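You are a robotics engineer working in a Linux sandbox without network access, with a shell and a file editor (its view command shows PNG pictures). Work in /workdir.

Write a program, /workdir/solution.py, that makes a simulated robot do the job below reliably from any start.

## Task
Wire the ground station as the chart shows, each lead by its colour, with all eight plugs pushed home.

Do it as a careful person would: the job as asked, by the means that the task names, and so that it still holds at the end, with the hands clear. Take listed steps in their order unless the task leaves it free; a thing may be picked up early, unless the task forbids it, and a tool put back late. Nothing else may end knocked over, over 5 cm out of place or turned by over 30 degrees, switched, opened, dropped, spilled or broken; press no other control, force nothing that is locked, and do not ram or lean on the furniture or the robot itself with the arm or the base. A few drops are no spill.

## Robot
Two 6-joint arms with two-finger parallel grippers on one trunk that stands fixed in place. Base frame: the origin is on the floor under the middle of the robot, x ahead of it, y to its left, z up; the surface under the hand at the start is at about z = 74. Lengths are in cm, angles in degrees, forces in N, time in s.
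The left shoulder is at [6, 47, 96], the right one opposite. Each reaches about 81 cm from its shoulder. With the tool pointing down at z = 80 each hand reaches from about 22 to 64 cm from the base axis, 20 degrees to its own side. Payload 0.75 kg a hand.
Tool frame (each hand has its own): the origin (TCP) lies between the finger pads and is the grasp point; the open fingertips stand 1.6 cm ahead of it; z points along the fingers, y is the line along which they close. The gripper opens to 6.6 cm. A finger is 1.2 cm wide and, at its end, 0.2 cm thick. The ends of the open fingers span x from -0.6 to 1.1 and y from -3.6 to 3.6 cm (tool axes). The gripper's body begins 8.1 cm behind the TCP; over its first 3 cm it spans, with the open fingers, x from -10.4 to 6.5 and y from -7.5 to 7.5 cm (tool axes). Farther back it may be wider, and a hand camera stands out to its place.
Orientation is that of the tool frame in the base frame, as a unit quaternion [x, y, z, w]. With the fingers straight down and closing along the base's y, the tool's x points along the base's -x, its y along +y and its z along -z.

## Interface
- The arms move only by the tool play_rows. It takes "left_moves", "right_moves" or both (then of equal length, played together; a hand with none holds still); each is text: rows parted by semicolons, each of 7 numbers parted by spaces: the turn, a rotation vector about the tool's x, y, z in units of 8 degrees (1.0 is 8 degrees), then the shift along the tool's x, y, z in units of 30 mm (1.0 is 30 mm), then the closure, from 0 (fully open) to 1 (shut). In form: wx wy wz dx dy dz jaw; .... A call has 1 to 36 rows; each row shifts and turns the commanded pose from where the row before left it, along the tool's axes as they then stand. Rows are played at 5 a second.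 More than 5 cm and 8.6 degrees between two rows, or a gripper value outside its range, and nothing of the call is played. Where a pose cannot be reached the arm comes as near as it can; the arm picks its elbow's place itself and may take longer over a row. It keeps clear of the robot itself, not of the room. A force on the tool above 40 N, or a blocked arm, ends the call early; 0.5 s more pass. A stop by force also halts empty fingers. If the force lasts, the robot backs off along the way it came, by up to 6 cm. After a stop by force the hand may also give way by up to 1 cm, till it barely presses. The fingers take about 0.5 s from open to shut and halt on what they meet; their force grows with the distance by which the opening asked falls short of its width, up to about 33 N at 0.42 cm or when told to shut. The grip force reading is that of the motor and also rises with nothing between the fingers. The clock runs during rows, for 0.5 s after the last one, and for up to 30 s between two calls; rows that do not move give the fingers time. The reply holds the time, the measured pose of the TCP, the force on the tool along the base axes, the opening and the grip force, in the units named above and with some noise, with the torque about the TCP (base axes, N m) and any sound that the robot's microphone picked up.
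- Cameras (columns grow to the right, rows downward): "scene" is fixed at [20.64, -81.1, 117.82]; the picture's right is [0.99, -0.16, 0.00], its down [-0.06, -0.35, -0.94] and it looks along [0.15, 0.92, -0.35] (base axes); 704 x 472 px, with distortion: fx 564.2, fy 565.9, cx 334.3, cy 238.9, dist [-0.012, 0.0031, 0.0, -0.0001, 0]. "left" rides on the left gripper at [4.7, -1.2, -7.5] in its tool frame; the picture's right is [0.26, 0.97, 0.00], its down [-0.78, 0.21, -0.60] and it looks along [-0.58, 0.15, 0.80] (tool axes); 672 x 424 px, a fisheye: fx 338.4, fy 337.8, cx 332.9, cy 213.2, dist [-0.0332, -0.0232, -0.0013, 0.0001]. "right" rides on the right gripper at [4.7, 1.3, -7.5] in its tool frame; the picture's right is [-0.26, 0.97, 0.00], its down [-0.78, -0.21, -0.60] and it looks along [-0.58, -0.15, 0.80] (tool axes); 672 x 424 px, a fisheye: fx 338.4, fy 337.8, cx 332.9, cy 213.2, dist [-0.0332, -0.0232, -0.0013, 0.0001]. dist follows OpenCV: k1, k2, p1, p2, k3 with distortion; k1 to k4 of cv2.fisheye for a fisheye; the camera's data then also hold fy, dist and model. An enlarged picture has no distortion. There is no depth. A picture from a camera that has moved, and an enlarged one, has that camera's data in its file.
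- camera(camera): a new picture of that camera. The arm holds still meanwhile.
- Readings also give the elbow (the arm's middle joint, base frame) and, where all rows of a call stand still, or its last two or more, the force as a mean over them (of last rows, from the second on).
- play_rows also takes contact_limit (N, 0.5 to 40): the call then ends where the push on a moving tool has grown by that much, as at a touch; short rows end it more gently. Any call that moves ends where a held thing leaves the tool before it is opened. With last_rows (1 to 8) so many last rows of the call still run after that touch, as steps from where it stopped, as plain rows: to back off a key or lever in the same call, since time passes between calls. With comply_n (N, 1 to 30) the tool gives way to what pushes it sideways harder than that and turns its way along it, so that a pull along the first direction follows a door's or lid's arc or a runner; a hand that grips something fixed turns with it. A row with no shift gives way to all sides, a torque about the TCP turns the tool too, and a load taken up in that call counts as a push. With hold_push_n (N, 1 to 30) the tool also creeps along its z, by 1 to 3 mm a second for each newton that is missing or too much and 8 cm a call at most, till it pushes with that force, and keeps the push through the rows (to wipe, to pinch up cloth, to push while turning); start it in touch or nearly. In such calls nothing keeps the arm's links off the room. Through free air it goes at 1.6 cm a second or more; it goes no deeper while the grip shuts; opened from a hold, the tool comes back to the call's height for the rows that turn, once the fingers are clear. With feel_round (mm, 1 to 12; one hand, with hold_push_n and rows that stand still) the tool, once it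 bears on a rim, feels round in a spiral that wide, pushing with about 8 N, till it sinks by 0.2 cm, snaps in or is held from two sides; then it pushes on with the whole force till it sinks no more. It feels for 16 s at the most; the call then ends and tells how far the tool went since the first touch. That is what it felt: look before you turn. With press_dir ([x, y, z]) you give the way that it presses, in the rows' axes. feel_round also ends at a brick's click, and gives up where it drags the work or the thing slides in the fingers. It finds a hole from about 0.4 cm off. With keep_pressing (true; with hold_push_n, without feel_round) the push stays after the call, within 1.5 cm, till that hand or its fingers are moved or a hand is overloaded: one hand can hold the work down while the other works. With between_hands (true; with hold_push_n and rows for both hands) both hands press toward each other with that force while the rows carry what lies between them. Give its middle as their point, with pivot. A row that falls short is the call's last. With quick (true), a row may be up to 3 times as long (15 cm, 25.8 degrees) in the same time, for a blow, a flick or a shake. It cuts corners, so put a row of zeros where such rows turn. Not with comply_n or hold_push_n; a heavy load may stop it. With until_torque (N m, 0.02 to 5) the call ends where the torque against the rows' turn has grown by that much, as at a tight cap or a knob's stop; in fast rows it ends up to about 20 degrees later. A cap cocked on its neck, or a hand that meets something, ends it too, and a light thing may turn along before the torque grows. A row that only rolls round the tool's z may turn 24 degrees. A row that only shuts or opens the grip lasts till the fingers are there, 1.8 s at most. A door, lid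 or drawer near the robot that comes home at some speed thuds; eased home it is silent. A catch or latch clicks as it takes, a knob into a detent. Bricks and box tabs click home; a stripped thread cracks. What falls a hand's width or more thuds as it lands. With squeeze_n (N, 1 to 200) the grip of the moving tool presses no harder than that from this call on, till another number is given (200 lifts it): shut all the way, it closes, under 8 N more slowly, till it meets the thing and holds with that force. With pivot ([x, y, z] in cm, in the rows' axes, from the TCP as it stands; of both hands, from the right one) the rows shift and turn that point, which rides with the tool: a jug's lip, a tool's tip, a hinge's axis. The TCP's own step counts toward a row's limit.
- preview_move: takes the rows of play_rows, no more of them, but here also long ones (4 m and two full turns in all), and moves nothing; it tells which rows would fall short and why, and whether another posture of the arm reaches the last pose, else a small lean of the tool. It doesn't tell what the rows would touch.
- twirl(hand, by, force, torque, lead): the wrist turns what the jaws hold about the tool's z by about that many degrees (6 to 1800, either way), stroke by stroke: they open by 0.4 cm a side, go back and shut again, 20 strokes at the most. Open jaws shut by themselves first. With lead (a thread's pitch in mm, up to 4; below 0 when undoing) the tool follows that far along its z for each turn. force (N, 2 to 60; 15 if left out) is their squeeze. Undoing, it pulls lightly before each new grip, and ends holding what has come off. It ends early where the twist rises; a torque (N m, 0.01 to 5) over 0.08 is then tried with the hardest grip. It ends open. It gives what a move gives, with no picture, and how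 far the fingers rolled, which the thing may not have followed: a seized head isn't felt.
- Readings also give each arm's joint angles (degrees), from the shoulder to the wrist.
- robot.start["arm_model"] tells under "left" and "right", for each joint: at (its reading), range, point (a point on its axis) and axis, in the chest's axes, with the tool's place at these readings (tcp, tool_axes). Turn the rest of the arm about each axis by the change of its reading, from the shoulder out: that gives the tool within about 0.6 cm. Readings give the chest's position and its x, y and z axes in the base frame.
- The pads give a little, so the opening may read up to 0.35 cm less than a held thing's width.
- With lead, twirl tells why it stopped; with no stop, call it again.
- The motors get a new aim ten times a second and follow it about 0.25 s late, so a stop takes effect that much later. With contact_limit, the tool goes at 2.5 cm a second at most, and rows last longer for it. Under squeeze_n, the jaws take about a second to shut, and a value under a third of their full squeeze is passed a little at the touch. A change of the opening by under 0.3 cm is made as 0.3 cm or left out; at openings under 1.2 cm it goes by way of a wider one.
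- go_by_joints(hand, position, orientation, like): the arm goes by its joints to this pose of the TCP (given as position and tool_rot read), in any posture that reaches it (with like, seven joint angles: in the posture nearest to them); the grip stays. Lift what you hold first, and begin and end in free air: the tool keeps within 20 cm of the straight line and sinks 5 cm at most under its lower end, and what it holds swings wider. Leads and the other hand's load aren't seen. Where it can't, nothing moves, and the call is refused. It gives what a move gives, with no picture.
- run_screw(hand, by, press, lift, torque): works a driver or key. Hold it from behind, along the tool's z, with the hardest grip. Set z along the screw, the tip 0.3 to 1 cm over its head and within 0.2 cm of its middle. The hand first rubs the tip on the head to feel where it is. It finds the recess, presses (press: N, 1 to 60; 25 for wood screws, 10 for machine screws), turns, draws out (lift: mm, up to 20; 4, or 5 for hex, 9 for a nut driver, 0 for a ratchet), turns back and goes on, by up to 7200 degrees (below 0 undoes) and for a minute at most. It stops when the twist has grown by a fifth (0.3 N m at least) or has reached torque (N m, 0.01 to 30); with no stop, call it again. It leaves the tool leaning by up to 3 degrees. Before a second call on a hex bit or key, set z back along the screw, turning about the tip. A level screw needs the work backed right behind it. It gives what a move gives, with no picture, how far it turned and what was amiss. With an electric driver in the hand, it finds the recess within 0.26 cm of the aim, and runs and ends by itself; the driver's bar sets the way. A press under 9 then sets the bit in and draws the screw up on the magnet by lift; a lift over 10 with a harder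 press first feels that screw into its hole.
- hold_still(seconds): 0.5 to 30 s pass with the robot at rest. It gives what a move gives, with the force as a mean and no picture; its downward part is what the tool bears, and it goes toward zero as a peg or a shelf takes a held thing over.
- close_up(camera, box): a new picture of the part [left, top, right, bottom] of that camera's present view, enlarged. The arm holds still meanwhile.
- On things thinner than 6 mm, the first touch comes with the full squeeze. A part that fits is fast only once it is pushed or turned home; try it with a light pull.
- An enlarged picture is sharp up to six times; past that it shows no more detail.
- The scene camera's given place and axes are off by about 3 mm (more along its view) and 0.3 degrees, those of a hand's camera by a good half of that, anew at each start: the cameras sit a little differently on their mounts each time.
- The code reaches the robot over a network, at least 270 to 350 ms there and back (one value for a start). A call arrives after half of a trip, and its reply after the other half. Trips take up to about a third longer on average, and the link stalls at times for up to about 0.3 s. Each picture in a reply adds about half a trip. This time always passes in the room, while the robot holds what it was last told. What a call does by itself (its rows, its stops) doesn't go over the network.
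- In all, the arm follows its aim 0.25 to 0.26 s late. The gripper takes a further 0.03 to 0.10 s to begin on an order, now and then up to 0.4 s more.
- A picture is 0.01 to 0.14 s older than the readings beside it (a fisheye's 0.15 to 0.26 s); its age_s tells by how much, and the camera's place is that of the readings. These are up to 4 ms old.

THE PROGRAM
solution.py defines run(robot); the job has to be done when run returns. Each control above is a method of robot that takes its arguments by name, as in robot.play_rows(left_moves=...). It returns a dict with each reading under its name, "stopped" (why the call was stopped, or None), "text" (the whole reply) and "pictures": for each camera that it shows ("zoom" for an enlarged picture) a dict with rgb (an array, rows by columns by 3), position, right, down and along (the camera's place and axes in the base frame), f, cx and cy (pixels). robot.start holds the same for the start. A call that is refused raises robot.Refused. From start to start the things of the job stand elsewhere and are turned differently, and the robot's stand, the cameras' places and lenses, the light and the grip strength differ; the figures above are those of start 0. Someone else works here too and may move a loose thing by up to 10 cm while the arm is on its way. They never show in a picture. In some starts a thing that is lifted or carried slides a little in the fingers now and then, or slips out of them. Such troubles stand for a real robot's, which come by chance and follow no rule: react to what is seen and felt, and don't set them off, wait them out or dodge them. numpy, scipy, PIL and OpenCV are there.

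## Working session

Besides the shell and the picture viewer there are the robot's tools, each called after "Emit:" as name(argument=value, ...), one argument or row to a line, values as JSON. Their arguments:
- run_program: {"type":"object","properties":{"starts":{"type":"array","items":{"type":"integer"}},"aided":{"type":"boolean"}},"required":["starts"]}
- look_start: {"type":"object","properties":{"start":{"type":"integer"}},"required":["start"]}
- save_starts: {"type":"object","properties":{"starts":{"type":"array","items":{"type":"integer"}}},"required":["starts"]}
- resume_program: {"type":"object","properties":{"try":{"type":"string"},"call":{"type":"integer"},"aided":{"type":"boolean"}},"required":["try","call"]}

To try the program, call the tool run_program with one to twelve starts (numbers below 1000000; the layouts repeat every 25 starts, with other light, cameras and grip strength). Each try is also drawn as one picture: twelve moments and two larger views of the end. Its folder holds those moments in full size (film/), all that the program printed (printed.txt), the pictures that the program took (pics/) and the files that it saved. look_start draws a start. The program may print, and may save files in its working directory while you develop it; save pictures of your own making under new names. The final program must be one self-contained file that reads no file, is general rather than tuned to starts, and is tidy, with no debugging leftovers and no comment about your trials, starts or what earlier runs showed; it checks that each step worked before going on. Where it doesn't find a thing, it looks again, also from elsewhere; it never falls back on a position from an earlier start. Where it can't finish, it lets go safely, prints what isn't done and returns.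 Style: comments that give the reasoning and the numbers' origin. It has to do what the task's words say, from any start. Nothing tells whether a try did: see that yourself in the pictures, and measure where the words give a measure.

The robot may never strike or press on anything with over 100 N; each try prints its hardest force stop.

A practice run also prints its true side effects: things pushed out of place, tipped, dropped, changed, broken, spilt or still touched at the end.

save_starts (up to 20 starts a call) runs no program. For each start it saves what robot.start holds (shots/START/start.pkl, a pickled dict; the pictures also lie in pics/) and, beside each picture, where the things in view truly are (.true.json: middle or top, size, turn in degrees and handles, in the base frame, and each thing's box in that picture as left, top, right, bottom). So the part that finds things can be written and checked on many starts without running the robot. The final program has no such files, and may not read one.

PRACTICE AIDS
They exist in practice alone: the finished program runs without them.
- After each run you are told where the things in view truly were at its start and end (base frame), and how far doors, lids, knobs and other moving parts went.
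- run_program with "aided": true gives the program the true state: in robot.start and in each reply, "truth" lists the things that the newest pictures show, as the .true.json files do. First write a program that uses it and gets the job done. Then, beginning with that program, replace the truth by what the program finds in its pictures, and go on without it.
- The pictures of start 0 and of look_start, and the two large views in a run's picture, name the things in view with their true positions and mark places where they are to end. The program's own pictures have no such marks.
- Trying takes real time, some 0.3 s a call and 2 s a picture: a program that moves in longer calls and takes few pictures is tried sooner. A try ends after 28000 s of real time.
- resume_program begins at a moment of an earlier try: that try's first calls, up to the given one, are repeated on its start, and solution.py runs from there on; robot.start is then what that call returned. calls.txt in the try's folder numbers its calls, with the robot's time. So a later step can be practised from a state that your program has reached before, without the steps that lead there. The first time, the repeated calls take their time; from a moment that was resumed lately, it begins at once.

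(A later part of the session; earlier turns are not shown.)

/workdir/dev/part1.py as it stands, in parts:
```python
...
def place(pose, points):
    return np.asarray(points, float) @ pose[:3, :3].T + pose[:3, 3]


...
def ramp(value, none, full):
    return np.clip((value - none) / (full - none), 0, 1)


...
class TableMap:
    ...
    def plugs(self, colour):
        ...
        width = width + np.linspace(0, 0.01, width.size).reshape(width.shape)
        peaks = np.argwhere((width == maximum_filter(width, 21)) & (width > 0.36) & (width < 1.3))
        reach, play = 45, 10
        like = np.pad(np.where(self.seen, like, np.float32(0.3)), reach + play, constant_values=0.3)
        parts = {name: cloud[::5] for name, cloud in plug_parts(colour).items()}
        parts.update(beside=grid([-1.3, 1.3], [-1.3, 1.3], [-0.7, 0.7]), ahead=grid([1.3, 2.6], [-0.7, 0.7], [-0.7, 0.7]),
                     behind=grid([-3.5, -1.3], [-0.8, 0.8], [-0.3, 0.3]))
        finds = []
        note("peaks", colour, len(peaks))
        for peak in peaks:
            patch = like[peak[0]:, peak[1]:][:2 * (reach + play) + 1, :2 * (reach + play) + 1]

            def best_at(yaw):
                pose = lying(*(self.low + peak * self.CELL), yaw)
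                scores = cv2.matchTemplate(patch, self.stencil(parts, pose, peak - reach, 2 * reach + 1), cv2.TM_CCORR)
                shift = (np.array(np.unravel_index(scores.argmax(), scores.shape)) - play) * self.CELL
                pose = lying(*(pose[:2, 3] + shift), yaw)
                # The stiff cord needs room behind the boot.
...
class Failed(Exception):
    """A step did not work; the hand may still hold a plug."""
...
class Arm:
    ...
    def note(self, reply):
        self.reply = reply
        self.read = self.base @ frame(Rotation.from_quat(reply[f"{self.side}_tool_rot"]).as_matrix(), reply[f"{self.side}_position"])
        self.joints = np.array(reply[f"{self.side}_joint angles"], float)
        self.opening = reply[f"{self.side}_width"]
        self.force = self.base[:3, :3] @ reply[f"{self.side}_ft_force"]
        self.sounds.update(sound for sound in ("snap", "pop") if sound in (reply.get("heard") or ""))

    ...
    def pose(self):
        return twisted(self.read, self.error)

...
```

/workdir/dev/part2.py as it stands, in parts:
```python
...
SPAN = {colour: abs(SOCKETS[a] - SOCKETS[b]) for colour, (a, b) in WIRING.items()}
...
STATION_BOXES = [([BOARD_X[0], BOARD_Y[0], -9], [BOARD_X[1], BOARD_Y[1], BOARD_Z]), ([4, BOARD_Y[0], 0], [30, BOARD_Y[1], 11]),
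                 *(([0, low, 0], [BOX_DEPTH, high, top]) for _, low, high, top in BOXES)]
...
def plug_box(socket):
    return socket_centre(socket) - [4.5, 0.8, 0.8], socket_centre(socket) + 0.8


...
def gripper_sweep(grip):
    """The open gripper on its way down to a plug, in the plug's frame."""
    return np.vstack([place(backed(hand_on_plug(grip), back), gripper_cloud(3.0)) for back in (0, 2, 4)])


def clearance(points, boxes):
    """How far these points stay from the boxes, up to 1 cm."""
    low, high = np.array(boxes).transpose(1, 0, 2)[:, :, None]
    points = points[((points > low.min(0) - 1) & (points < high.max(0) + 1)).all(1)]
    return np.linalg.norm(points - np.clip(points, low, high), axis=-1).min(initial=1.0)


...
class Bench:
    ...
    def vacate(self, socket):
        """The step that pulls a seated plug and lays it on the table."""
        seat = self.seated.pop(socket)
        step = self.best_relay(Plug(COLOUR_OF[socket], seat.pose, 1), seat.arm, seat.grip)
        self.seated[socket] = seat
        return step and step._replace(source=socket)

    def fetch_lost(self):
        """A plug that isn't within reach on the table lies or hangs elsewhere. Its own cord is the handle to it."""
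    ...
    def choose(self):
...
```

```bash
cd /workdir; sed -n 1,390p dev/part2.py
```

```text
# ---------------------------------------------------------------- hands, plugs and cords
WIRING = {"black": ("POWER OUT A", "MONITOR DC IN"), "red": ("POWER OUT B", "RECEIVER DC IN"),
          "yellow": ("RECEIVER AV OUT", "RECORDER AV IN"), "white": ("MONITOR AV IN", "RECORDER AV OUT")}
COLOUR_OF = {socket: colour for colour, sockets in WIRING.items() for socket in sockets}
MATE = {socket: mate for sockets in WIRING.values() for socket, mate in (sockets, sockets[::-1])}
CORD_LENGTH = 38.0
SURE = 0.68
HOME_GAP = 0.2
RELAY, BURIAL = 12, 20
SPAN = {colour: abs(SOCKETS[a] - SOCKETS[b]) for colour, (a, b) in WIRING.items()}
TAUT = frozenset(WIRING[max(SPAN, key=SPAN.get)])
Grip = namedtuple("Grip", "tilt along cost turn", defaults=(0,))
PLUGGING_GRIPS = [Grip(25, -0.3, 0), Grip(15, -0.6, 0.5), Grip(35, -0.35, 1)]
GRIPS = PLUGGING_GRIPS + [Grip(0, 0.3, 2), Grip(-25, 0.6, 4), Grip(0, -0.3, 5, 180)]
MAP_LOW, MAP_HIGH = (-30, -44), (4, 44)
PLACES = grid(np.arange(-26, -1, 2), np.arange(-40, 41, 2), [BODY_WIDE])
STATION_BOXES = [([BOARD_X[0], BOARD_Y[0], -9], [BOARD_X[1], BOARD_Y[1], BOARD_Z]), ([4, BOARD_Y[0], 0], [30, BOARD_Y[1], 11]),
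                 *(([0, low, 0], [BOX_DEPTH, high, top]) for _, low, high, top in BOXES)]
Plug = namedtuple("Plug", "colour pose score")
Seat = namedtuple("Seat", "pose arm grip")
Step = namedtuple("Step", "cost plug arm grip socket spot source hoist", defaults=(None, None, None, False))


def shifted(pose, x=0.0, y=0.0, z=0.0):
    return frame(pose[:3, :3], pose[:3, 3] + [x, y, z])


def backed(pose, distance):
    return pose @ frame(shift=[0, 0, -distance])


def pointing(tilt):
    return turned("y", 180 - tilt)


@cache
def hand_on_plug(grip):
    """The tool's pose in the frame of a lying plug, with the fingertips on the table beside its body."""
    axes = turned("z", grip.turn) @ pointing(grip.tilt)
    return frame(axes, [grip.along, 0, -BODY_WIDE - (FINGER[:2] @ axes.T)[:, 2].min()])


def in_socket(socket, gap=0.0, roll=0.0):
    """A plug's pose on a socket's axis, with this gap between its body and the face."""
    return frame(turned("x", roll), socket_centre(socket) - [BODY_LONG + gap, 0, 0])


def plug_cloud(colour, pose):
    return [place(pose, cloud[::3]) for cloud in plug_parts(colour).values()]


def plug_box(socket):
    return socket_centre(socket) - [4.5, 0.8, 0.8], socket_centre(socket) + 0.8


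@cache
def gripper_cloud(opening):
    finger = np.vstack([np.linspace(a, b, 8) for a, b in combinations(FINGER, 2)]) + [0, opening / 2, 0]
    return np.vstack([finger, finger * [1, -1, 1], grid(np.linspace(-10.4, 6.5, 10), np.linspace(-7.5, 7.5, 9), [-8.1])])


@cache
def gripper_sweep(grip):
    """The open gripper on its way down to a plug, in the plug's frame."""
    return np.vstack([place(backed(hand_on_plug(grip), back), gripper_cloud(3.0)) for back in (0, 2, 4)])


def clearance(points, boxes):
    """How far these points stay from the boxes, up to 1 cm."""
    low, high = np.array(boxes).transpose(1, 0, 2)[:, :, None]
    points = points[((points > low.min(0) - 1) & (points < high.max(0) + 1)).all(1)]
    return np.linalg.norm(points - np.clip(points, low, high), axis=-1).min(initial=1.0)


def cord_between(a, b):
    """Where a cord will run, seen from above, in steps of 1 cm: it is stiff enough to leave both plugs straight backward."""
    t = np.linspace(0, 1, 41)[:, None]
    for bulge in range(30, 0, -2):
        p, q, r, s = (place(end, [-BODY_LONG - BOOT - back, 0, 0])[:2] for end, back in ((a, 0), (a, bulge), (b, bulge), (b, 0)))
        points = (1 - t) ** 3 * p + 3 * (1 - t) ** 2 * t * q + 3 * (1 - t) * t ** 2 * r + t ** 3 * s
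        run = np.cumsum(np.linalg.norm(np.diff(points, axis=0, prepend=points[:1]), axis=1))
        if run[-1] < CORD_LENGTH:
            break
    return np.stack([np.interp(np.arange(CORD_LENGTH), run, part) for part in points.T], 1)


def cover(pose, plug, end):
    """From 0 to 1, how surely a plug's half of its cord comes between fingers that take another plug at this pose.
    The farther along the cord, the less well its course is known."""
    run = np.arange(19)
    cord = cord_between(plug, shifted(plug, -30) if end is None else end)[run]
    local = place(inverse(pose), np.column_stack([cord, 0 * run]))[:, :2]
    distance = np.linalg.norm(local - np.clip(local, [-3, 0], [1, 0]), axis=1)
    return (ramp(distance, 3.2 + 0.12 * run, 1.8 + 0.04 * run) * np.interp(run, [10, 18], [1, 0.6])).max()


def hindrance(pose, socket, end):
    """From 0 to 1, how much a plug in this socket, with its cord running to the pose end, bars a plug that lies at pose."""
    room = clearance(place(pose, gripper_sweep(PLUGGING_GRIPS[0])), [plug_box(socket)])
    return max(cover(pose, in_socket(socket), end), ramp(room, 1.0, 0.3))


def under_taut_cord(pose):
    """What is added to that where the lead with the widest span is in at both ends. Its cord then runs low, and has
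    no slack to give when it is caught; it also sweeps over the table on its way there."""
    low, high = sorted(SOCKETS[socket] for socket in TAUT)
    return (low - 5 < pose[1, 3] < high + 5) * (0.15 + 0.25 * ramp(pose[0, 3], -9, -13))


def in_sight(view, camera, places):
    """At which of these places a plug would be wholly in view, and near enough to be made out."""
    local = place(inverse(camera), places[:, None] + grid([-2.5, 0, 2], [-1.5, 1.5], [0]))
    return view.shows(local).all(1) & (np.linalg.norm(local[:, 0], axis=1) < min(44, 2 * camera[2, 3]))


def posture_cost(arm, *tools):
    """A stretched arm aims and pushes badly, a straight wrist whirls, and the last joint ends at 175 degrees."""
    postures = [arm.posture(tool) for tool in tools]
    (spare, room, bend, *_), roll = np.min(postures, 0), max(abs(posture.roll) for posture in postures)
    if spare < 0 or room < 0 or roll > 165:
        return np.inf
    return 12 * ramp(spare, 4, 0) ** 2 + 4 * ramp(room, 2, 0) + 4 * ramp(bend, 16, 6) + (40 if bend < 5 else 0)


def roll_for(arm, socket, tool_on_plug):
    """The plugs are round where it counts, so a hand reaches farther by rolling one toward its own shoulder.
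    Gives what speaks against the best roll, and that roll."""
    return min((abs(roll) / 6 + posture_cost(arm, *(in_socket(socket, gap, roll) @ tool_on_plug for gap in (0, 4))), roll)
               for roll in -arm.sign * np.arange(0, 26, 2.5))


@cache
def socket_cost(arm, grip, socket):
    return roll_for(arm, socket, hand_on_plug(grip))[0]


def cheapest(steps):
    return min(filter(None, steps), key=lambda step: step.cost, default=None)


# ---------------------------------------------------------------- what to do next
class Bench:
    """What is known of the leads, and which step is the best one from there."""

    def __init__(self, arms):
        self.arms, self.loose, self.seated = arms, [], {}
        self.failures, self.relays, self.hoists = Counter(), Counter(), Counter()
        # Where the table hasn't been seen, it counts as if a cord lay at every hand's width.
        self.clutter = np.full(np.round(np.subtract(MAP_HIGH, MAP_LOW) / TableMap.CELL).astype(int), 0.08, np.float32)

    def mistrust(self, aim, arm, grip):
        return 3 * self.failures[aim, arm, grip] + 2 * sum(self.failures[aim, arm, other] for other in GRIPS)

    def free_sockets(self, colour):
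        return [socket for socket in WIRING[colour] if socket not in self.seated]

    def other_end(self, plug):
        ends = [other.pose for other in self.loose if other.colour == plug.colour and other is not plug]
        return next(iter(ends + [self.seated[socket].pose for socket in WIRING[plug.colour] if socket in self.seated]), None)

    def grip_cost(self, arm, pose, grip):
        """What speaks against taking or leaving a lying plug so; infinite where it can't be done."""
        tool = pose @ hand_on_plug(grip)
        cost = grip.cost + posture_cost(arm, tool, backed(tool, 7))
        if cost < np.inf:
            room = clearance(place(pose, gripper_sweep(grip)), STATION_BOXES + [plug_box(socket) for socket in self.seated])
            cost += 6 * ramp(room, 0.8, 0.1) + (30 if room < 0.1 else 0)
        return cost

    def within_reach(self):
        return [plug for plug in self.loose if any(self.grip_cost(arm, plug.pose, grip) < np.inf for grip, arm in product(GRIPS, self.arms))]

    def direct_steps(self, plug):
        """For each socket that it can go straight into, the best way to take a plug there."""
        steps = []
        for arm, grip in product(self.arms, PLUGGING_GRIPS):
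            sockets = [socket for socket in self.free_sockets(plug.colour) if socket_cost(arm, grip, socket) < np.inf]
            cost = self.grip_cost(arm, plug.pose, grip) if sockets else np.inf
            steps += [Step(cost + socket_cost(arm, grip, socket) + self.mistrust(socket, arm, grip), plug, arm, grip, socket)
                      for socket in sockets if cost < np.inf]
        return {step.socket: step for step in sorted(steps, key=lambda step: -step.cost)}

    def best_order(self, plugs):
        """Seated cords arch over the table, and a plug under one can't be taken out. Gives the cost of the best
        order in which to seat these plugs, its first plug and socket, and how much that step bars each plug."""
        direct = [self.direct_steps(plug) for plug in plugs]
        ends = {colour: [k for k, plug in enumerate(plugs) if plug.colour == colour] for colour in WIRING}

        @cache
        def barred_by(k, socket, end):
            return hindrance(plugs[k].pose, socket, None if end is None else in_socket(end) if end in SOCKETS else plugs[end].pose)

        def barred(k, filled, left):
            return (TAUT <= filled) * under_taut_cord(plugs[k].pose) + sum(
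                barred_by(k, socket, MATE[socket] if MATE[socket] in filled else
                          next((end for end in ends[COLOUR_OF[socket]] if end in left), None)) for socket in filled)

        @cache
        def step_cost(k, socket, end):
            cost = min(direct[k][socket].cost if socket in direct[k] else np.inf, RELAY)
            if end is not None:
                # Ends that change sides put a loop into the cord, and a far socket drags the other end along.
                cost += 3 * ((plugs[k].pose[1, 3] - plugs[end].pose[1, 3]) * (SOCKETS[socket] - SOCKETS[MATE[socket]]) < 0)
                cost += 0.5 * max(0, apart(in_socket(socket), plugs[end].pose) - 26)
            return cost

        @cache
        def rest(filled, left):
            # A lead with one end in lies less surely than one with both.
            half_done = 0.3 * sum(MATE[socket] not in filled for socket in filled)
            return min(((half_done + BURIAL * barred(k, filled, left) + rest(filled | {socket}, left - {k})[0]
                         + step_cost(k, socket, next((end for end in ends[plugs[k].colour] if end in left - {k}), None)), k, socket)
                        for k in left for socket in WIRING[plugs[k].colour] if socket not in filled), default=(0, None, None))

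        filled, left = frozenset(self.seated), frozenset(range(len(plugs)))
        cost, first, socket = rest(filled, left)
        before = [barred(k, filled, left) for k in range(len(plugs))]
        after = [0 if k == first else barred(k, filled | {socket}, left - {first}) for k in range(len(plugs))]
        return cost, first, direct[first].get(socket), before, after

    def crowding(self, x, y):
        """What speaks against a place for the cords and things that lie within a gripper's opening round it."""
        row, column = (np.subtract((x, y), MAP_LOW) / TableMap.CELL).astype(int)
        return 40 * self.clutter[row - 25:row + 25, column - 22:column + 23].mean()

    def spots(self, plug, arm, grip, within):
        """The places at which this arm could leave the plug, best first, each with what speaks against it."""
        others, end = [other for other in self.loose if other is not plug], self.other_end(plug)
        spots = []
        for x, y, yaw in grid(np.arange(-21, -6, 2), np.arange(-30, 30, 1.5), [0] if grip.tilt >= 0 else [-80, 80]):
            spot = lying(x, y, yaw)
            cost = self.crowding(x, y) + posture_cost(arm, spot @ hand_on_plug(grip))
            cost += 12 * ramp(min((apart(spot, other.pose) for other in others), default=9), 6, 2) + 0.05 * apart(spot, plug.pose)
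            # The farther from the sockets, the less sure is where the cords will come to lie.
            cost += 0.3 * max(0, -11 - x)
            # A cord that is laid across another is dragged along when that one is spread out to its sockets.
            cost += sum(SPAN[other.colour] / 4 for other in others if (plug.pose[1, 3] - other.pose[1, 3]) * (y - other.pose[1, 3]) < 0)
            span = 0 if end is None else apart(spot, end)
            if cost < np.inf and 4 < apart(spot, plug.pose) < within and span < 31:
                spots.append((cost + 0.5 * max(0, span - 24), spot))
        return sorted(spots, key=lambda spot: spot[0])

    def best_relay(self, plug, arm, grip, cost=0.0, within=np.inf):
        """The step that leaves a plug where the rest of the job goes best; its cost includes that of the rest."""
        others, end = [other for other in self.loose if other is not plug and other.score > SURE], self.other_end(plug)

        def step_to(spot_cost, spot):
            spot_cost += self.grip_cost(arm, spot, grip) + 6 * sum(cover(other.pose, spot, end) for other in others)
            if spot_cost < 60:
                return Step(cost + spot_cost + self.best_order(others + [plug._replace(pose=spot)])[0], plug, arm, grip, spot=spot)
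            return None

        # First places a hand's width apart are weighed, then all round the best of them.
        spots, coarse = self.spots(plug, arm, grip, within), []
        for spot_cost, spot in spots:
            if len(coarse) < 30 and all(apart(spot, other) > 3.5 for _, other in coarse):
                coarse.append((spot_cost, spot))
        best = cheapest(starmap(step_to, coarse))
        return best and cheapest(step_to(spot_cost, spot) for spot_cost, spot in spots if apart(spot, best.spot) < 3.5)

    def relay(self, plug, cost=0.0):
        """The best way, with either arm, to lay a loose plug elsewhere."""
        steps = []
        for arm in self.arms:
            grip_cost, grip = min((self.grip_cost(arm, plug.pose, grip) + self.mistrust(plug.colour, arm, grip), grip) for grip in GRIPS)
            if grip_cost < np.inf:
                steps.append(self.best_relay(plug, arm, grip, cost + grip_cost))
        return cheapest(steps)

    def vacate(self, socket):
        """The step that pulls a seated plug and lays it on the table."""
        seat = self.seated.pop(socket)
        step = self.best_relay(Plug(COLOUR_OF[socket], seat.pose, 1), seat.arm, seat.grip)
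        self.seated[socket] = seat
        return step and step._replace(source=socket)

    def fetch_lost(self):
        """A plug that isn't within reach on the table lies or hangs elsewhere. Its own cord is the handle to it."""
        for colour, sockets in WIRING.items():
            loose, seated = [plug for plug in self.within_reach() if plug.colour == colour], self.seated.keys() & sockets
            if len(loose) + len(seated) == 1 and self.hoists[colour] < 4:
                self.hoists[colour] += 1
                if step := self.relay(*loose) if loose else self.vacate(*seated):
                    return step._replace(hoist=True)
        return None

    def choose(self):
        plugs = self.within_reach()
        if not plugs:
            return None
        plugs = [plug for plug in plugs if plug.score > SURE] or [max(plugs, key=lambda plug: plug.score)]
        total, first, direct, before, after = self.best_order(plugs)
        movers = [k for k in range(len(plugs)) if after[k] > before[k] + 0.25]
        note("order", round(total, 1), plugs[first].colour, round(plugs[first].pose[1, 3]), direct and (direct.socket, round(direct.cost, 1)), np.round(before, 1), np.round(after, 1))
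        if direct and direct.cost < RELAY and not movers:
            return direct
        # Each carry may hook cords into each other, so it has to pay, and a second one more so.
        relay = cheapest(self.relay(plugs[k], BURIAL * before[k] + 2 + 4 * self.relays[plugs[k].colour]) for k in (first, *movers))
        note("relay", relay and round(relay.cost, 1))
        return relay if not direct or relay and relay.cost < total + max(0, direct.cost - RELAY) else direct


# ---------------------------------------------------------------- the job
class Job:
    def __init__(self, robot):
        self.robot = robot
        station = self.find_station()
        self.arms = [Arm(robot, side, station) for side in ("right", "left")]
        self.bench = Bench(self.arms)
        self.arm, self.step, self.held, self.in_the_way = None, None, None, None
        self.friction, self.misses, self.snags = np.zeros(3), 0, Counter()
        self.hints, self.duds, self.unchecked = [], [], []
        poses = [frame(pointing(0), at) for at in grid([-24, -19, -14, -10], np.arange(-30, 31, 6), [24])]
        self.lookouts = [(arm, pose, in_sight(arm.lens, pose @ arm.mount, PLACES))
                         for arm in self.arms for pose in poses if arm.posture(pose).spare > 0 and arm.posture(pose).bend > 10]

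    # ------------------------------------------------------------ looking
    def station_pictures(self):
        yield self.robot.start["pictures"]["scene"]
        for camera in ("scene", "right", "left"):
            yield self.robot.camera(camera=camera)["pictures"][camera]

    def find_station(self):
        for picture in self.station_pictures():
            view, camera = View(picture), pose_of_camera(picture)
            prior = inverse(camera) @ search_station(view, camera)
            if view.fisheye is None:
                fit = fit_station(view, prior, spread(1.5, 1.5, 0.5, 0.3, 0.3, 3), np.zeros(3))
            else:
                fit = fit_station(view, prior, spread(1, 1, 1, 4, 4, 4), inverse(prior)[:3, 3])
            station = camera @ fit.pose
            note("station", station[:3, 3], round(heading(station), 1), matched(fit, "ring"), matched(fit, "board", "box"))
            if matched(fit)[0] >= 60 and matched(fit)[1] > 0.5:
                return frame(turned("z", heading(station)), [*station[:2, 3], TABLE_Z])
        raise Failed("the station is not to be seen")

    def park(self, arm):
        arm.move(arm.base @ frame(pointing(0), [30, 36 * arm.sign, TABLE_Z + 26]), step=2.8)

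    def use(self, arm):
        if arm is not self.arm:
            self.park(self.arms[self.arms[0] is arm])
            self.arm = arm

    def orient(self, blockers=()):
        """Take a whole picture and put the arm's readings right by the station in it."""
        arm = self.arm
        seated = [body for socket, seat in self.bench.seated.items() for body in plug_cloud(COLOUR_OF[socket], seat.pose)]
        view = arm.look([*seated, *blockers])
        doubt = arm.doubt
        # A poor match may mean that the arm is farther off than was thought.
        for more_doubt, share in ((0, 0.75), (arm.FAULTS / 8, 0.6)):
            arm.doubt = doubt + more_doubt
            fit = fit_station(view, inverse(arm.camera), arm.pose_doubt, arm.pose[:3, 3])
            rings, board = matched(fit, "ring"), matched(fit, "board")
            note("orient", share, np.round([*rings, *board], 2), fit.step, round(surprise(fit.step, arm.pose_doubt), 1), "sd", np.sqrt(np.diag(fit.doubt)))
            if rings[0] >= 12 and rings[1] > share and board[0] >= 12 and surprise(fit.step, arm.pose_doubt) < 25:
                arm.learn(fit)
                return view
        note("orient BAD")
        arm.doubt = doubt
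        return view

    def take_bearings(self):
        """An arm is first put right from high up, where its camera sees most of the sockets."""
        arm, sockets = self.arm, np.array([socket_centre(socket) for socket in SOCKETS])
        poses = [pose for owner, pose, _ in self.lookouts if owner is arm]
        for pose in sorted(poses, key=lambda pose: -arm.lens.shows(place(inverse(pose @ arm.mount), sockets), 0.1).sum())[:5]:
            if not arm.oriented:
                arm.move(pose, step=2.8, opening=6.6)
                self.orient()

    def spot_plugs(self):
        """Bring the list of loose plugs up to date with what the hand sees of the table."""
        view, bench = self.orient(), self.bench
        table = TableMap(view, self.arm.camera, MAP_LOW, MAP_HIGH)
        bench.clutter[table.seen] = 1 - likeness(table.rgb, "green")[table.seen]
        plugs = []
        for colour in filter(bench.free_sockets, WIRING):
            known = [plug for plug in bench.loose if plug.colour == colour]
            found = [Plug(colour, pose, score + 0.2 * any(plug.score > SURE and apart(plug.pose, pose) < 1.5 for plug in known)
                          - 0.15 * sum(apart(dud, pose) < 1.5 for dud in self.duds)) for score, pose in table.plugs(colour)]
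            # One that this view doesn't show is still where it was, unless a better one has turned up.
            unseen = [plug._replace(score=min(plug.score, SURE + 0.01)) for plug in known
                      if not in_sight(view, self.arm.camera, plug.pose[None, :3, 3])[0]]
            kept = []
            for plug in sorted(found + unseen, key=lambda plug: -plug.score):
                if plug.score > 0.45 and all(apart(plug.pose, other.pose) > 2 for other in kept):
```

```bash
cd /workdir; sed -n 390,774p dev/part2.py
```

```text
                if plug.score > 0.45 and all(apart(plug.pose, other.pose) > 2 for other in kept):
                    kept.append(plug)
            plugs += kept[:len(bench.free_sockets(colour))]
        bench.loose = sorted(plugs, key=lambda plug: plug.pose[1, 3])
        note("loose", " ".join(f"{p.colour}({p.pose[0, 3]:.0f},{p.pose[1, 3]:.0f},{heading(p.pose):.0f}:{p.score:.2f})" for p in bench.loose))

    def search(self):
        """Look over the table till no plug is missing, each time from where most is to be gained."""
        chance = 0.1 + np.exp(-0.5 * ((PLACES[:, 0] + 8) / 5) ** 2) * (np.abs(PLACES[:, 1]) < 31)
        for hint in self.hints:
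            chance += 15 * np.exp(-0.5 * (np.linalg.norm(PLACES - hint[:3, 3], axis=1) / 3) ** 2)
        lookouts = list(self.lookouts)
        for views in range(16):
            found = sum(plug.score > SURE for plug in self.bench.loose)
            if found + len(self.bench.seated) == len(SOCKETS):
                self.hints = []
                break
            if found and views >= 6:
                break
            gains = [chance[seen].sum() * (1.3 if arm is self.arm else 1) for arm, _, seen in lookouts]
            arm, pose, seen = lookouts.pop(np.argmax(gains))
            chance[seen] *= 0.1
            self.use(arm)
            arm.move(pose, step=2.8, opening=6.6)
            self.spot_plugs()

    def fit_plug(self, view, colour, prior, doubt, starts=np.zeros((1, 6)), reaches=(0.3, 0.2, 0.15, 0.1, 0.07, 0.05, 0.04)):
        """The best of the fits from several beginnings, and which share of the plug's outline it matches."""
        fits = [fit_outline(view, prior, plug_outline(colour), doubt, reaches, start=start, margin=None) for start in starts]
        fit = max(fits, key=lambda fit: matched(fit)[0] - 2 * surprise(fit.step, doubt))
        SHOW(view, fit)
        note("plug", list(fit.shares.values()), fit.step)
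        return fit, matched(fit, "body", "boot")[1]

    def cord_across(self, view, colour, pose):
        """The socket whose cord, in this enlarged view, runs over a lying plug or hangs beside it between the fingers."""
        to_camera = inverse(self.arm.camera)
        zone = place(pose, grid(np.arange(-2.3, 1.4, 0.1), np.arange(-2, 2, 0.1), [BODY_WIDE]))
        zone = place(to_camera, zone[zone[:, 0] < -1.2])
        zone = zone[view.shows(zone)]
        parts = plug_cloud(colour, to_camera @ pose)
        # The pin and the blurred outline pass for black or white, so they count on neither side.
        on_plug = np.any([covered(zone, part, -0.012) for part in parts[:2]], 0)
        off_plug = ~np.any([covered(zone, part, 0.012) for part in parts], 0)
        for socket in sorted(self.bench.seated, key=lambda socket: abs(SOCKETS[socket] - pose[1, 3])) if len(zone) else ():
            rgb = view.sample(view.pixels(zone))
            # The sheen on a black plug is as colourless as a white cord, but darker.
            area = 0.01 * (likeness(rgb, COLOUR_OF[socket]) > 0.5) * (COLOUR_OF[socket] != "white" or rgb[:, 1] > 150)
            over, beside = area[on_plug].sum() * (COLOUR_OF[socket] != colour), area[off_plug].sum() * (pose[0, 3] > -14)
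            end = in_socket(MATE[socket]) if MATE[socket] in self.bench.seated else None
            if over > 0.2 or beside > 0.7 and hindrance(pose, socket, end) > 0.2:
                note("SNAG", socket, over, beside)
                return socket
        return None

    def check(self, socket):
        """Look at a seated plug from close by, in doubt twice; gives the step that puts it right if it isn't home."""
        colour, seat, shifts = COLOUR_OF[socket], self.bench.seated[socket], []
        self.use(seat.arm)
        for back in (6, 4):
            seat.arm.move(backed(seat.pose @ hand_on_plug(seat.grip), back), step=2.0, opening=4.0)
            self.orient()
            view = seat.arm.look(close_on=np.vstack(plug_cloud(colour, seat.pose)[:2]))
            # One that has come loose stands off the face and droops.
            starts = [[-gap, 0, -0.03 * droop, 0, -droop, 0] for gap, droop in ((0, 0), (0.35, 0), (0.7, 5), (0.7, 12), (1.1, 12), (1.1, 25))]
            fit, share = self.fit_plug(view, colour, inverse(seat.arm.camera) @ seat.pose, spread(0.6, 0.1, 0.2, 5, 8, 3), starts)
            note("gap", socket, round(-fit.step[0], 2), round(share, 2))
            if share > 0.3:
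                shifts.append(fit.step[:3])
                if -np.mean(shifts, 0)[0] < HOME_GAP:
                    return None
        return Step(0, Plug(colour, shifted(seat.pose, *(shifts[-1] if shifts else ())), 1), seat.arm, seat.grip, socket, source=socket)

    # ------------------------------------------------------------ handling
    def holding(self):
        return self.held is not None and 1.1 < self.arm.opening < 1.5

    def aim_at(self, colour, pose, opening):
        """Bring the open fingers over a plug that is within a few mm of this pose. Gives the enlarged view
        from there and the plug's pose as it shows in that."""
        arm = self.arm
        arm.move(backed(pose @ hand_on_plug(self.step.grip) @ frame(shift=[0, -arm.middle, 0]), 3), step=0.7, opening=opening)
        view = arm.look(close_on=np.vstack(plug_cloud(colour, pose)[:3]))
        fit, share = self.fit_plug(view, colour, inverse(arm.camera) @ pose, spread(0.4, 0.4, 0.15, 5, 3, 4), reaches=(0.5, 0.3, 0.2, 0.1, 0.06))
        return view, arm.camera @ fit.pose if share > 0.35 else pose

    def grasp(self, pose, seen):
        """Close the fingers on a plug whose roll and pitch are best taken from pose, and the rest from seen."""
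        arm, grip = self.arm, self.step.grip
        hand = hand_on_plug(grip) @ frame(shift=[0, -arm.middle, 0])
        tool = frame(turned("z", heading(seen) - heading(pose)) @ pose[:3, :3], seen[:3, 3]) @ hand
        arm.move(backed(tool, 1), shifted(tool, z=-0.15), step=0.5, free=False)
        held, self.friction = inverse(arm.pose) @ seen, arm.force
        note("down", np.round(arm.force, 1), np.round((inverse(tool) @ arm.pose)[:3, 3], 2))
        if apart(arm.pose, tool) > 1.2:
            raise Failed("the hand does not get to the plug")
        arm.set_opening(0)
        note("width", arm.opening)
        # The pads leave the plug only its place in their plane, and its pitch.
        self.held = frame(hand[:3, :3].T @ turned("y", turn_between(inverse(hand), held)[1]), [held[0, 3], arm.middle, held[2, 3]])

    def pick(self, plug):
        arm, bench, grip = self.arm, self.bench, self.step.grip
        arm.move(backed(plug.pose @ hand_on_plug(grip), 7), step=2.5, opening=4.0)
        self.spot_plugs()
        near = [other for other in bench.loose if other.colour == plug.colour and apart(other.pose, plug.pose) < 2]
        # One that is propped on cords looks turned another way from each side.
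        askew = near and abs(heading(inverse(near[0].pose) @ plug.pose)) > 25
        if not near or askew and self.misses < 2:
            self.hints.append(plug.pose)
            raise Failed("the plug is not where it was seen")
        pose = lying(*near[0].pose[:2, 3], heading(plug.pose)) if askew else near[0].pose
        sweep = place(pose, gripper_sweep(grip))
        self.in_the_way = next((socket for socket in bench.seated if clearance(sweep, [plug_box(socket)]) < 0.05), None)
        if self.in_the_way:
            raise Failed("a seated plug leaves the fingers no room")
        view, seen = self.aim_at(plug.colour, pose, 5.0 if askew else 3.0)
        snag = self.cord_across(view, plug.colour, seen)
        self.snags[plug.colour] += bool(snag)
        if snag and (self.snags[plug.colour] == 3 or snag in TAUT and TAUT <= bench.seated.keys()):
            self.in_the_way = snag
            raise Failed("a cord stays over the plug")
        self.grasp(pose, seen)
        if arm.opening < 1.1:
            self.duds.append(pose)
            raise Failed("the fingers missed the plug")
        self.forget(plug.colour)
        if askew or not self.holding() or snag and self.snags[plug.colour] < 5:
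            # A cord that is caught between the fingers springs back once they have drawn the plug aside and opened.
            relay = bench.best_relay(plug._replace(pose=pose), arm, grip, within=7)
            note("DRAG", relay and relay.spot[:2, 3])
            arm.move(shifted(arm.pose, z=1.5), step=0.6)
            self.lay_down(relay.spot if relay else shifted(pose, x=-4), 1.5)
            raise Failed("the plug had to be drawn clear first")
        arm.move(shifted(arm.pose, z=1.5), shifted(arm.pose, x=min(0, -9 - plug.pose[0, 3]), z=6.5), step=1.2)

    def forget(self, colour):
        """A lead that is handled moves at both ends, so these have to be looked for anew."""
        self.hints += [plug.pose for plug in self.bench.loose if plug.colour == colour]
        self.bench.loose = [plug for plug in self.bench.loose if plug.colour != colour]

    def unplug(self, plug, socket):
        self.arm.move(backed(plug.pose @ hand_on_plug(self.step.grip), 6), step=2.0, opening=4.0)
        self.orient()
        self.grasp(plug.pose, self.aim_at(plug.colour, plug.pose, 3.0)[1])
        del self.bench.seated[socket]
        self.forget(plug.colour)
        if self.arm.opening < 1.1:
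            raise Failed("the socket is empty")
        self.pull_out(socket)
        self.arm.move(shifted(self.arm.pose, x=-2, z=2.5), step=1.2)

    def hoist(self, spot):
        """Lift the held plug by its cord's length, which draws the other one to the clear place under the hand.
        The hand points forward, so that the arm reaches that high and the cord hangs from the boot without a kink."""
        arm = self.arm
        tops = [frame(pointing(60), [x, y, CORD_LENGTH + 3]) for x, y in grid([-8, -12, -16], np.arange(-30, 31, 2))]
        top = min(tops, key=lambda top: posture_cost(arm, top) + self.bench.crowding(top[0, 3] - 4, top[1, 3]) + 0.3 * abs(abs(top[1, 3] - spot[1, 3]) - 12))
        note("HOIST", top[:3, 3])
        arm.move(top, step=1.2)
        self.hints.append(lying(*top[:2, 3], 0))
        # Lowered backward, the hanging plug comes to lie with its pin toward the station.
        arm.move(shifted(top, x=-10, z=-16), step=1.2)

    def lay_down(self, spot, height=6.5):
        tool = spot @ inverse(self.held)
        tool = shifted(tool, z=max(0, -place(tool, FINGER[:2])[:, 2].min()))
        self.arm.move(shifted(tool, z=height), step=min(1.5, height / 2))
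        self.arm.move(shifted(tool, z=1), shifted(tool, z=0.05), step=0.5, free=False)
        self.hints.append(spot)
        self.let_go()
        self.withdraw()

    def socket_entered(self):
        """The socket in which the held plug's pin is, if any."""
        if self.held is not None and self.arm.opening > 1.1:
            for socket in WIRING[self.step.plug.colour]:
                if self.tip(socket)[0] > 0.25 and np.linalg.norm(self.tip(socket)[1:]) < 1:
                    return socket
        return None

    def let_go(self):
        if socket := self.socket_entered():
            roll = turn_between(in_socket(socket), self.arm.pose @ self.held)[0]
            self.bench.seated[socket] = Seat(in_socket(socket, 0, roll), self.arm, self.step.grip)
            self.unchecked.append(socket)
        self.held = None
        self.arm.set_opening(min(6.6, max(2.4, self.arm.opening + 1)))
        self.arm.move(backed(self.arm.pose, 3.5), step=1.0)

    def withdraw(self):
        self.arm.move(shifted(backed(self.arm.pose, 3), x=-1, z=3), step=1.5)

    def sight(self, socket):
        """From one enlarged picture, the plug's pose in the hand and the hand's place before the socket.
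        Tells whether the socket was made out."""
        arm, colour = self.arm, COLOUR_OF[socket]
        if not self.holding():
            raise Failed("the plug has left the fingers")
        prior = inverse(arm.mount) @ self.held
        view = arm.look(close_on=np.vstack([*plug_cloud(colour, arm.pose @ self.held)[:3], disc(0, RING) + socket_centre(socket)]))
        # It may have slid or swivelled between the pads.
        fit, share = self.fit_plug(view, colour, prior, spread(0.4, 0.2, 0.4, 1, 6, 1.5), grid([0, -0.4, 0.4], [0], [0, -0.3, 0.3], [0], [0], [0]))
        if share < 0.45:
            wider = self.fit_plug(view, colour, prior, spread(0.7, 0.2, 0.5, 1, 15, 1.5), grid([0, -0.7, 0.7], [0], [0, -0.5, 0.5], [0], [0, -15, 15], [0]))
            if wider[1] > share + 0.08:
                fit, share = wider
        if share > 0.3:
            self.held = arm.mount @ fit.pose
            arm.middle = self.held[1, 3]
        view.blockers += plug_cloud(colour, inverse(arm.mount) @ self.held)
        edges = socket_outline(socket, True)
        mouth = fit_outline(view, inverse(arm.camera), lambda _: edges, arm.pose_doubt, (0.3, 0.2, 0.12, 0.06, 0.06), arm.pose[:3, 3], margin=0.006)
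        SHOW(view, mouth)
        good = matched(mouth)[0] >= 8 and matched(mouth)[1] > 0.6 and surprise(mouth.step, arm.pose_doubt) < 40
        note("mouth", "ok" if good else "BAD", list(mouth.shares.values()), mouth.step)
        if good:
            arm.learn(mouth)
        return good

    def tip(self, socket):
        """The held plug's tip, from the middle of the socket's mouth."""
        return place(self.arm.pose @ self.held, [BODY_LONG + PINS[COLOUR_OF[socket]].length, 0, 0]) - socket_centre(socket)

    def tool_at(self, socket, tip, roll, trim=(0, 0, 0)):
        """The tool's pose that puts the held plug's tip there."""
        pin = PINS[COLOUR_OF[socket]].length
        return shifted(nudged(in_socket(socket, pin, roll), [0, 0, 0, *trim], np.array([BODY_LONG + pin, 0, 0])), *tip) @ inverse(self.held)

    def enter(self, socket):
        """Creep up to the mouth; tells whether the tip came to it squarely."""
        for _ in range(8):
            tip = self.tip(socket)
            note("creep", tip, np.round(self.arm.force, 1))
            if tip[0] > -0.12:
                return np.linalg.norm(tip[1:]) < 0.13
            self.arm.creep(np.array([0.2, *np.clip(-0.8 * tip[1:], -0.12, 0.12), 0, 0, 0]))
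        return False

    def strain(self, socket, roll, way):
        """Push (way 1) or pull (-1) the held plug along the socket's axis, 2 N harder at each step, keeping it square.
        Yields the force and the tip's place after each step."""
        arm, trim, extra = self.arm, np.zeros(3), np.zeros(3)
        for force in range(2, 31, 2):
            # The force is read with the friction of the running joints on top; at 40 N the robot would stop.
            wanted, before = self.friction * [way, way, 1] - [way * force, 0, 0], self.tip(socket)
            if np.linalg.norm(wanted) > 38:
                return
            aim = before if before[0] > 0.3 else [max(before[0], 0.1), 0, 0]
            arm.press(self.tool_at(socket, aim, roll, trim), extra + [way * force, 0, 0], way)
            tip, turn = self.tip(socket), turn_between(in_socket(socket, 0, roll), arm.pose @ self.held)
            trim = np.clip(trim - 0.5 * turn, -1.5, 1.5)
            if tip[0] > 0.3 and abs(tip[0] - before[0]) < 0.06:
                extra = np.clip(extra + 0.5 * (arm.force - wanted), -10, 10)
            note("push" if way > 0 else "pull", force, tip, np.round(arm.force, 1), np.round(turn, 1), np.round(extra, 1))
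            yield force, tip

    def push(self, socket, roll):
        """Tells whether the plug snapped home, or at least went all the way."""
        arm, snaps, self.friction = self.arm, self.arm.sounds["snap"], self.arm.force
        with suppress(Failed):
            for force, tip in self.strain(socket, roll, 1):
                on_rim = force >= 6 and tip[0] < 0.2
                if arm.sounds["snap"] > snaps or on_rim or np.abs(tip[1:]).max() > 0.4:
                    break
        arm.press(arm.pose, np.zeros(3))
        return arm.sounds["snap"] > snaps or self.tip(socket)[0] > PINS[COLOUR_OF[socket]].length - 0.15

    def pull_out(self, socket):
        pulls = self.strain(socket, turn_between(in_socket(socket), self.arm.pose @ self.held)[0], -1)
        while self.tip(socket)[0] > 0.25:
            if next(pulls, None) is None:
                self.arm.press(self.arm.pose, np.zeros(3), -1)
                raise Failed("the plug sticks in the socket")
        self.arm.move(shifted(self.arm.pose, x=-2.5), step=0.5)

    def roll_at(self, socket):
        """The roll with which the plug, as it now sits in the hand, can be pushed home."""
        cost, roll = roll_for(self.arm, socket, inverse(self.held))
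        leading_edge = place(in_socket(socket, 0, roll) @ inverse(self.held), np.linspace(FINGER[1], FINGER[2], 20))
        if cost == np.inf or clearance(leading_edge, STATION_BOXES) < 0.05:
            raise Failed("the plug sits badly in the fingers")
        return roll

    def insert(self, socket):
        arm, roll = self.arm, self.roll_at(socket)
        arm.move(self.tool_at(socket, [-5, 0, 3], roll), self.tool_at(socket, [-3.5, 0, 0], roll), self.tool_at(socket, [-2, 0, 0], roll), step=1.5)
        self.orient(plug_cloud(COLOUR_OF[socket], arm.pose @ self.held))
        sighted = self.sight(socket)
        for _ in range(5):
            roll = self.roll_at(socket)
            arm.move(self.tool_at(socket, [-2.3, 0, 0], roll), self.tool_at(socket, [-0.8, 0, 0], roll), step=0.4)
            sighted |= self.sight(socket)
            if not sighted:
                arm.doubt, arm.oriented = arm.doubt + arm.FAULTS / 4, False
                raise Failed("the socket is not where it should be")
            turn = turn_between(in_socket(socket, 0, roll), arm.pose @ self.held)
            if np.abs(turn[1:]).max() > 1.5 or not self.enter(socket):
                note("AGAIN", turn)
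                continue
            if self.push(socket, roll):
                return self.let_go()
            note("RETRY")
            self.pull_out(socket)
        raise Failed("the plug does not go in")

    def recover(self):
        """Leave whatever is in the hand on the table, and get the hand clear."""
        arm, step = self.arm, self.step
        for attempt in range(4):
            try:
                if self.holding() and attempt < 2 and not self.socket_entered():
                    arm.move(shifted(arm.pose, x=min(0, -8 - arm.pose[0, 3])), step=0.8)
                    # Back where it came from, the cord lies as it did.
                    relay = (step.source or self.misses > 1) and self.bench.best_relay(step.plug._replace(pose=arm.pose @ self.held), arm, step.grip)
                    self.lay_down(relay.spot if relay else lying(*step.plug.pose[:2, 3], heading(step.plug.pose)))
                elif self.held is not None or arm.pose[2, 3] < 7:
                    self.hints.append(shifted(arm.pose, z=BODY_WIDE - arm.pose[2, 3]))
                    self.let_go()
                    self.withdraw()
                return
            except Failed as reason:
                note("FAILED AGAIN", reason)

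    def next_step(self):
        """What to do now; None when all is done, or nothing more can be."""
        bench = self.bench
        if len(bench.seated) == len(SOCKETS) or any([arm.sounds.pop("pop", 0) for arm in self.arms]):
            # Work on one plug may have loosened others.
            self.unchecked = sorted(bench.seated, key=lambda socket: -abs(SOCKETS[socket] - self.arm.pose[1, 3]))
        while self.unchecked:
            if step := self.check(self.unchecked.pop()):
                return step
        self.search()
        blocking, self.in_the_way = self.in_the_way, None
        return blocking and bench.vacate(blocking) or bench.fetch_lost() or bench.choose()

    def carry_out(self, step):
        note("=====", step.plug.colour, step.source or step.plug.pose[:2, 3], step.arm.side, step.grip.tilt, step.socket or step.spot[:2, 3])
        self.use(step.arm)
        self.take_bearings()
        if step.source:
            self.unplug(step.plug, step.source)
            self.arm.sounds.pop("pop", 0)
        else:
            self.pick(step.plug)
        if step.hoist:
            self.hoist(step.spot)
        if step.socket:
            self.insert(step.socket)
        else:
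            self.bench.relays[step.plug.colour] += 1
            self.lay_down(step.spot)

    def run(self):
        for _ in range(50):
            try:
                self.step = None
                self.step = self.next_step()
                if self.step is None:
                    break
                self.carry_out(self.step)
                self.misses = 0
            except Failed as reason:
                note("FAILED", reason)
                self.misses += 1
                if self.step:
                    self.bench.failures[self.step.socket or self.step.plug.colour, self.step.arm, self.step.grip] += 1
                self.recover()
            self.arm.unwind()
        for arm in self.arms:
            with suppress(Failed):
                self.park(arm)
        note("END", len(self.bench.seated))
        return [socket for socket in SOCKETS if socket not in self.bench.seated or socket in self.unchecked]


def run(robot):
    try:
        undone = Job(robot).run()
    except Failed as reason:
        print(f"Nothing was wired: {reason}.")
        return
    for socket in undone:
        print(f"Not done: the {COLOUR_OF[socket]} plug is not home in {socket}.")
```

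```bash
cd /workdir; python - <<'E'
import re
p='dev/part1.py'; s=open(p).read()
s=s.replace('''        note("peaks", colour, len(peaks))\n''','')
open(p,'w').write(s)
p='dev/part2.py'; s=open(p).read()
s=s.replace('''    """How far these points stay from the boxes, up to 1 cm."""
    low, high = np.array(boxes).transpose(1, 0, 2)[:, :, None]
    points = points[((points > low.min(0) - 1) & (points < high.max(0) + 1)).all(1)]
    return np.linalg.norm(points - np.clip(points, low, high), axis=-1).min(initial=1.0)
''','''    """How far these points stay from the boxes, up to 1 cm; below 0 by as much as they reach into one."""
    low, high = np.array(boxes).transpose(1, 0, 2)[:, :, None]
    points = points[((points > low.min(0) - 1) & (points < high.max(0) + 1)).all(1)]
    beyond = np.maximum(low - points, points - high)
    return (np.linalg.norm(np.maximum(beyond, 0), axis=-1) + np.minimum(beyond.max(-1), 0)).min(initial=1.0)
''')
s=s.replace('''            room = clearance(place(pose, gripper_sweep(grip)), STATION_BOXES + [plug_box(socket) for socket in self.seated])
            cost += 6 * ramp(room, 0.8, 0.1) + (30 if room < 0.1 else 0)
        return cost
''','''            sweep = place(pose, gripper_sweep(grip))
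            room = clearance(sweep, STATION_BOXES + [plug_box(socket) for socket in self.seated])
            cost += 6 * ramp(room, 0.8, 0.1) + (30 if room < 0.1 else 0)
            if room < 0 and clearance(sweep, STATION_BOXES) < -0.6:
                return np.inf
        return cost

    def blocker(self, pose, grip):
        """The socket whose plug leaves the fingers no room to take a lying plug so."""
        sweep = place(pose, gripper_sweep(grip))
        return next((socket for socket in self.seated if clearance(sweep, [plug_box(socket)]) < 0.05), None)
''')
s=s.replace('''            cost += sum(SPAN[other.colour] / 4 for other in others if (plug.pose[1, 3] - other.pose[1, 3]) * (y - other.pose[1, 3]) < 0)
''','''            # One that is laid across its own other end drags that along at once.
            cost += sum(12 if other.colour == plug.colour else SPAN[other.colour] / 4
                        for other in others if (plug.pose[1, 3] - other.pose[1, 3]) * (y - other.pose[1, 3]) < 0)
''')
s=s.replace('''            self.hints.append(plug.pose)
            raise Failed("the plug is not where it was seen")
''','''            self.hints.append(plug.pose)
            self.duds += [plug.pose] * (self.misses >= 2)
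            raise Failed("the plug is not where it was seen")
''')
s=s.replace('''        sweep = place(pose, gripper_sweep(grip))
        self.in_the_way = next((socket for socket in bench.seated if clearance(sweep, [plug_box(socket)]) < 0.05), None)
        if self.in_the_way:
            raise Failed("a seated plug leaves the fingers no room")
''','''        if bench.blocker(pose, grip) or clearance(place(pose, gripper_sweep(grip)), STATION_BOXES) < -0.6:
            raise Failed("the fingers have no room")
''')
s=s.replace('''        blocking, self.in_the_way = self.in_the_way, None
        return blocking and bench.vacate(blocking) or bench.fetch_lost() or bench.choose()
''','''        blocking, self.in_the_way = self.in_the_way, None
        step = blocking and bench.vacate(blocking) or bench.fetch_lost() or bench.choose()
        blocking = step and not step.source and bench.blocker(step.plug.pose, step.grip)
        return blocking and bench.vacate(blocking) or step
''')
open(p,'w').write(s)
E
cat dev/L.sh; cat dev/story.sh; dev/L.sh 022_start50 490 535 200
```

```text
#!/bin/bash
awk -F'[][]' -v a=$2 -v b=$3 '$2>=a && $2<=b' /workdir/runs/$1/log.txt | grep -vE "${5:-orient}"| sed -E 's/np.float64//; s/  +/ /g'| cut -c1-${4:-150}
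#!/bin/bash
grep -E "=====|FAILED|SNAG|HOIST|RETRY|END|UNWIND|Error|heard: (pop|thud)|stopped" /workdir/runs/$1/log.txt | sed -E 's/===== //; s/  +/ /g; s/FAILED the /F:/; s/RECEIVER/RX/; s/RECORDER/REC/; s/MONITOR/MON/; s/POWER OUT/P/; s/right /R/; s/left /L/; s/TEXT //; s/heard: //; s/stopped in row.*(force|blocked).*/STOP \1/; s/plug is not where it was seen/moved/; s/plug had to be drawn clear first/drag/; s/(0\.[0-9][0-9])[0-9]*/\1/g; s/([0-9]\.[0-9][0-9])[0-9]+/\1/g' | cut -c1-60 | tr '\n' ';'; echo
[490] plug [(55, 121)] [ 0.15 0.01 -0.03 0.08 -0.03 0.94]
[490] mouth BAD [(0, 1)] [ 0. 0. 0. -0. 0. -0.]
[490] creep [-0.48 0.03 0.08] [-7.2 13.8 5.3]
[491] creep [-0.29 0. -0.03] [-6.3 12.9 4.7]
[492] creep [-0.14 -0.06 -0.05] [-5.2 8. 4.1]
[493] creep [-0.03 0.01 0.02] [-7.3 13.6 5.5]
[494] push 2 [ 0.46 -0.04 0.23] [-1. -4.8 2. ] [-0.2 -0.3 0.3] [0. 0. 0.]
[495] push 4 [ 0.48 -0.05 0.19] [-11.7 7.6 5.2] [ 0.4 -0.1 -0. ] [-0.2 -3. -0.1]
[496] push 6 [ 0.49 -0.05 0.19] [-10.5 6.1 5.3] [ 0.1 -0.1 0.2] [ 1.3 -6.8 -0.2]
[497] push 8 [ 0.5 -0.07 0.17] [-15. 11.7 4.2] [-0. -0. 0.1] [ 1.4 -7.8 -0.9]
[498] push 10 [ 0.56 -0.14 0.07] [-12.9 5.8 2.7] [-0.4 0.2 -0.2] [ 3.6 -10. -2.3]
[499] push 12 [ 0.57 -0.16 0.05] [-24.5 23.1 7.9] [-0.2 0.3 -0.5] [ 1.1 -5.3 -1.1]
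[500] push 14 [ 0.61 -0.15 -0.05] [-24.5 20.4 6.5] [ 0.1 0.2 -0.1] [-0.5 -1.9 -0.6]
[501] push 16 [ 0.65 -0.14 -0.08] [-26.5 19.4 7.4] [ 0.1 -0. 0.1] [-2.1 1. 0.4]
[502] push 18 [ 0.88 0.05 -0.04] [-20.9 3.1 3.3] [-0. -0.5 0.5] [-2.1 1. 0.4]
[503] TEXT stopped in row 4 (left hand): the arm was blocked; the commanded pose is now the measured one
[504] RETRY
[505] pull 2 [ 0.29 -0.26 -0.52] [ 7.1 -12.2 -6.5] [ 0.3 0.6 -0.2] [0. 0. 0.]
[506] pull 4 [-1.04 -0.7 -0.77] [ 5.9 -7.7 -6.1] [ 0.6 0.7 -0.6] [0. 0. 0.]
[509] plug [(51, 111)] [ 0.02 -0.02 -0.32 -0.01 -6.1 1.07]
[509] mouth BAD [(6, 6)] [-0.01 -0.03 0.02 -0.03 -0.02 -0.03]
[509] AGAIN [-0.54 -5.79 1.25]
[511] plug [(37, 112)] [-0.04 0. -0.05 -0.02 -1.65 -0.28]
[511] plug [(60, 121)] [-0.1 0.01 0.38 0.05 5.33 -0.06]
[511] mouth BAD [(5, 7)] [ 0.01 -0. 0.02 -0.01 -0.01 0.01]
[511] AGAIN [-0.19 5.23 -0.09]
[513] plug [(65, 121)] [-0.03 -0.02 -0.05 -0.02 0.12 0.11]
[513] mouth BAD [(4, 5)] [ 0.01 -0.02 0.05 -0.04 -0.03 0. ]
[513] creep [-0.81 -0. 0.07] [-7. 12.3 6. ]
[514] creep [-0.61 -0.01 -0.04] [-7.5 12.9 5. ]
[515] creep [-0.5 -0.04 -0.03] [-7.5 12.6 4.5]
[516] creep [-0.31 0.04 -0.03] [-6.8 10.3 4. ]
[517] creep [-0.11 -0.1 0.04] [-7.1 12.9 4.8]
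[518] push 2 [0.53 0.07 0.24] [-3.1 0.7 2.6] [-0.3 -0.3 -0. ] [0. 0. 0.]
[519] push 4 [0.62 0.12 0.02] [-7. 7.1 2.3] [ 0.4 0.3 -0.4] [0. 0. 0.]
[520] push 6 [ 0.68 0.13 -0.06] [-10.8 10.3 5. ] [ 0.1 0.1 -0.3] [0. 0. 0.]
[521] push 8 [ 0.7 0.04 -0.18] [-12.2 9.6 4.1] [ 0.3 0.1 -0.3] [ 1.5 -1.7 -0.4]
[522] push 10 [ 0.73 0.01 -0.18] [-19. 16.2 5.1] [ 0. 0.2 -0.2] [ 0.5 -0.1 -0.2]
[523] push 12 [ 0.79 0.01 -0.17] [-18.4 9.7 4. ] [-0.1 -0.2 0.2] [ 0.5 -0.1 -0.2]
[524] push 14 [ 0.81 0.01 -0.18] [-25.3 17.9 7.7] [-0.2 -0.4 0.3] [-1.5 2.4 1.2]
[525] push 16 [ 0.81 0.01 -0.18] [-20. 3. 2.5] [-0.2 -0.4 0.3] [ 0. -2.5 0.1]
[526] push 18 [ 0.82 -0.02 -0.22] [-21.7 5.6 1.4] [ 0.3 -0.1 -0.1] [ 1.8 -6.2 -1.6]
[527] push 20 [ 0.85 -0.04 -0.24] [-27.7 16.8 4.7] [ 0.4 -0.1 -0.1] [ 1.5 -4.2 -1.6]
[528] TEXT stopped in row 4 (left hand): the arm was blocked; the commanded pose is now the measured one
[529] RETRY
[530] pull 2 [ 0.69 -0.11 -0.3 ] [ 5.3 -10. -4.4] [ 0. 0. -0.] [0. 0. 0.]
[531] pull 4 [-0.69 -1.09 -0.56] [ 6.5 -12. -4.2] [ 0.1 0.9 -1.1] [0. 0. 0.]
[532] FAILED the plug does not go in
```

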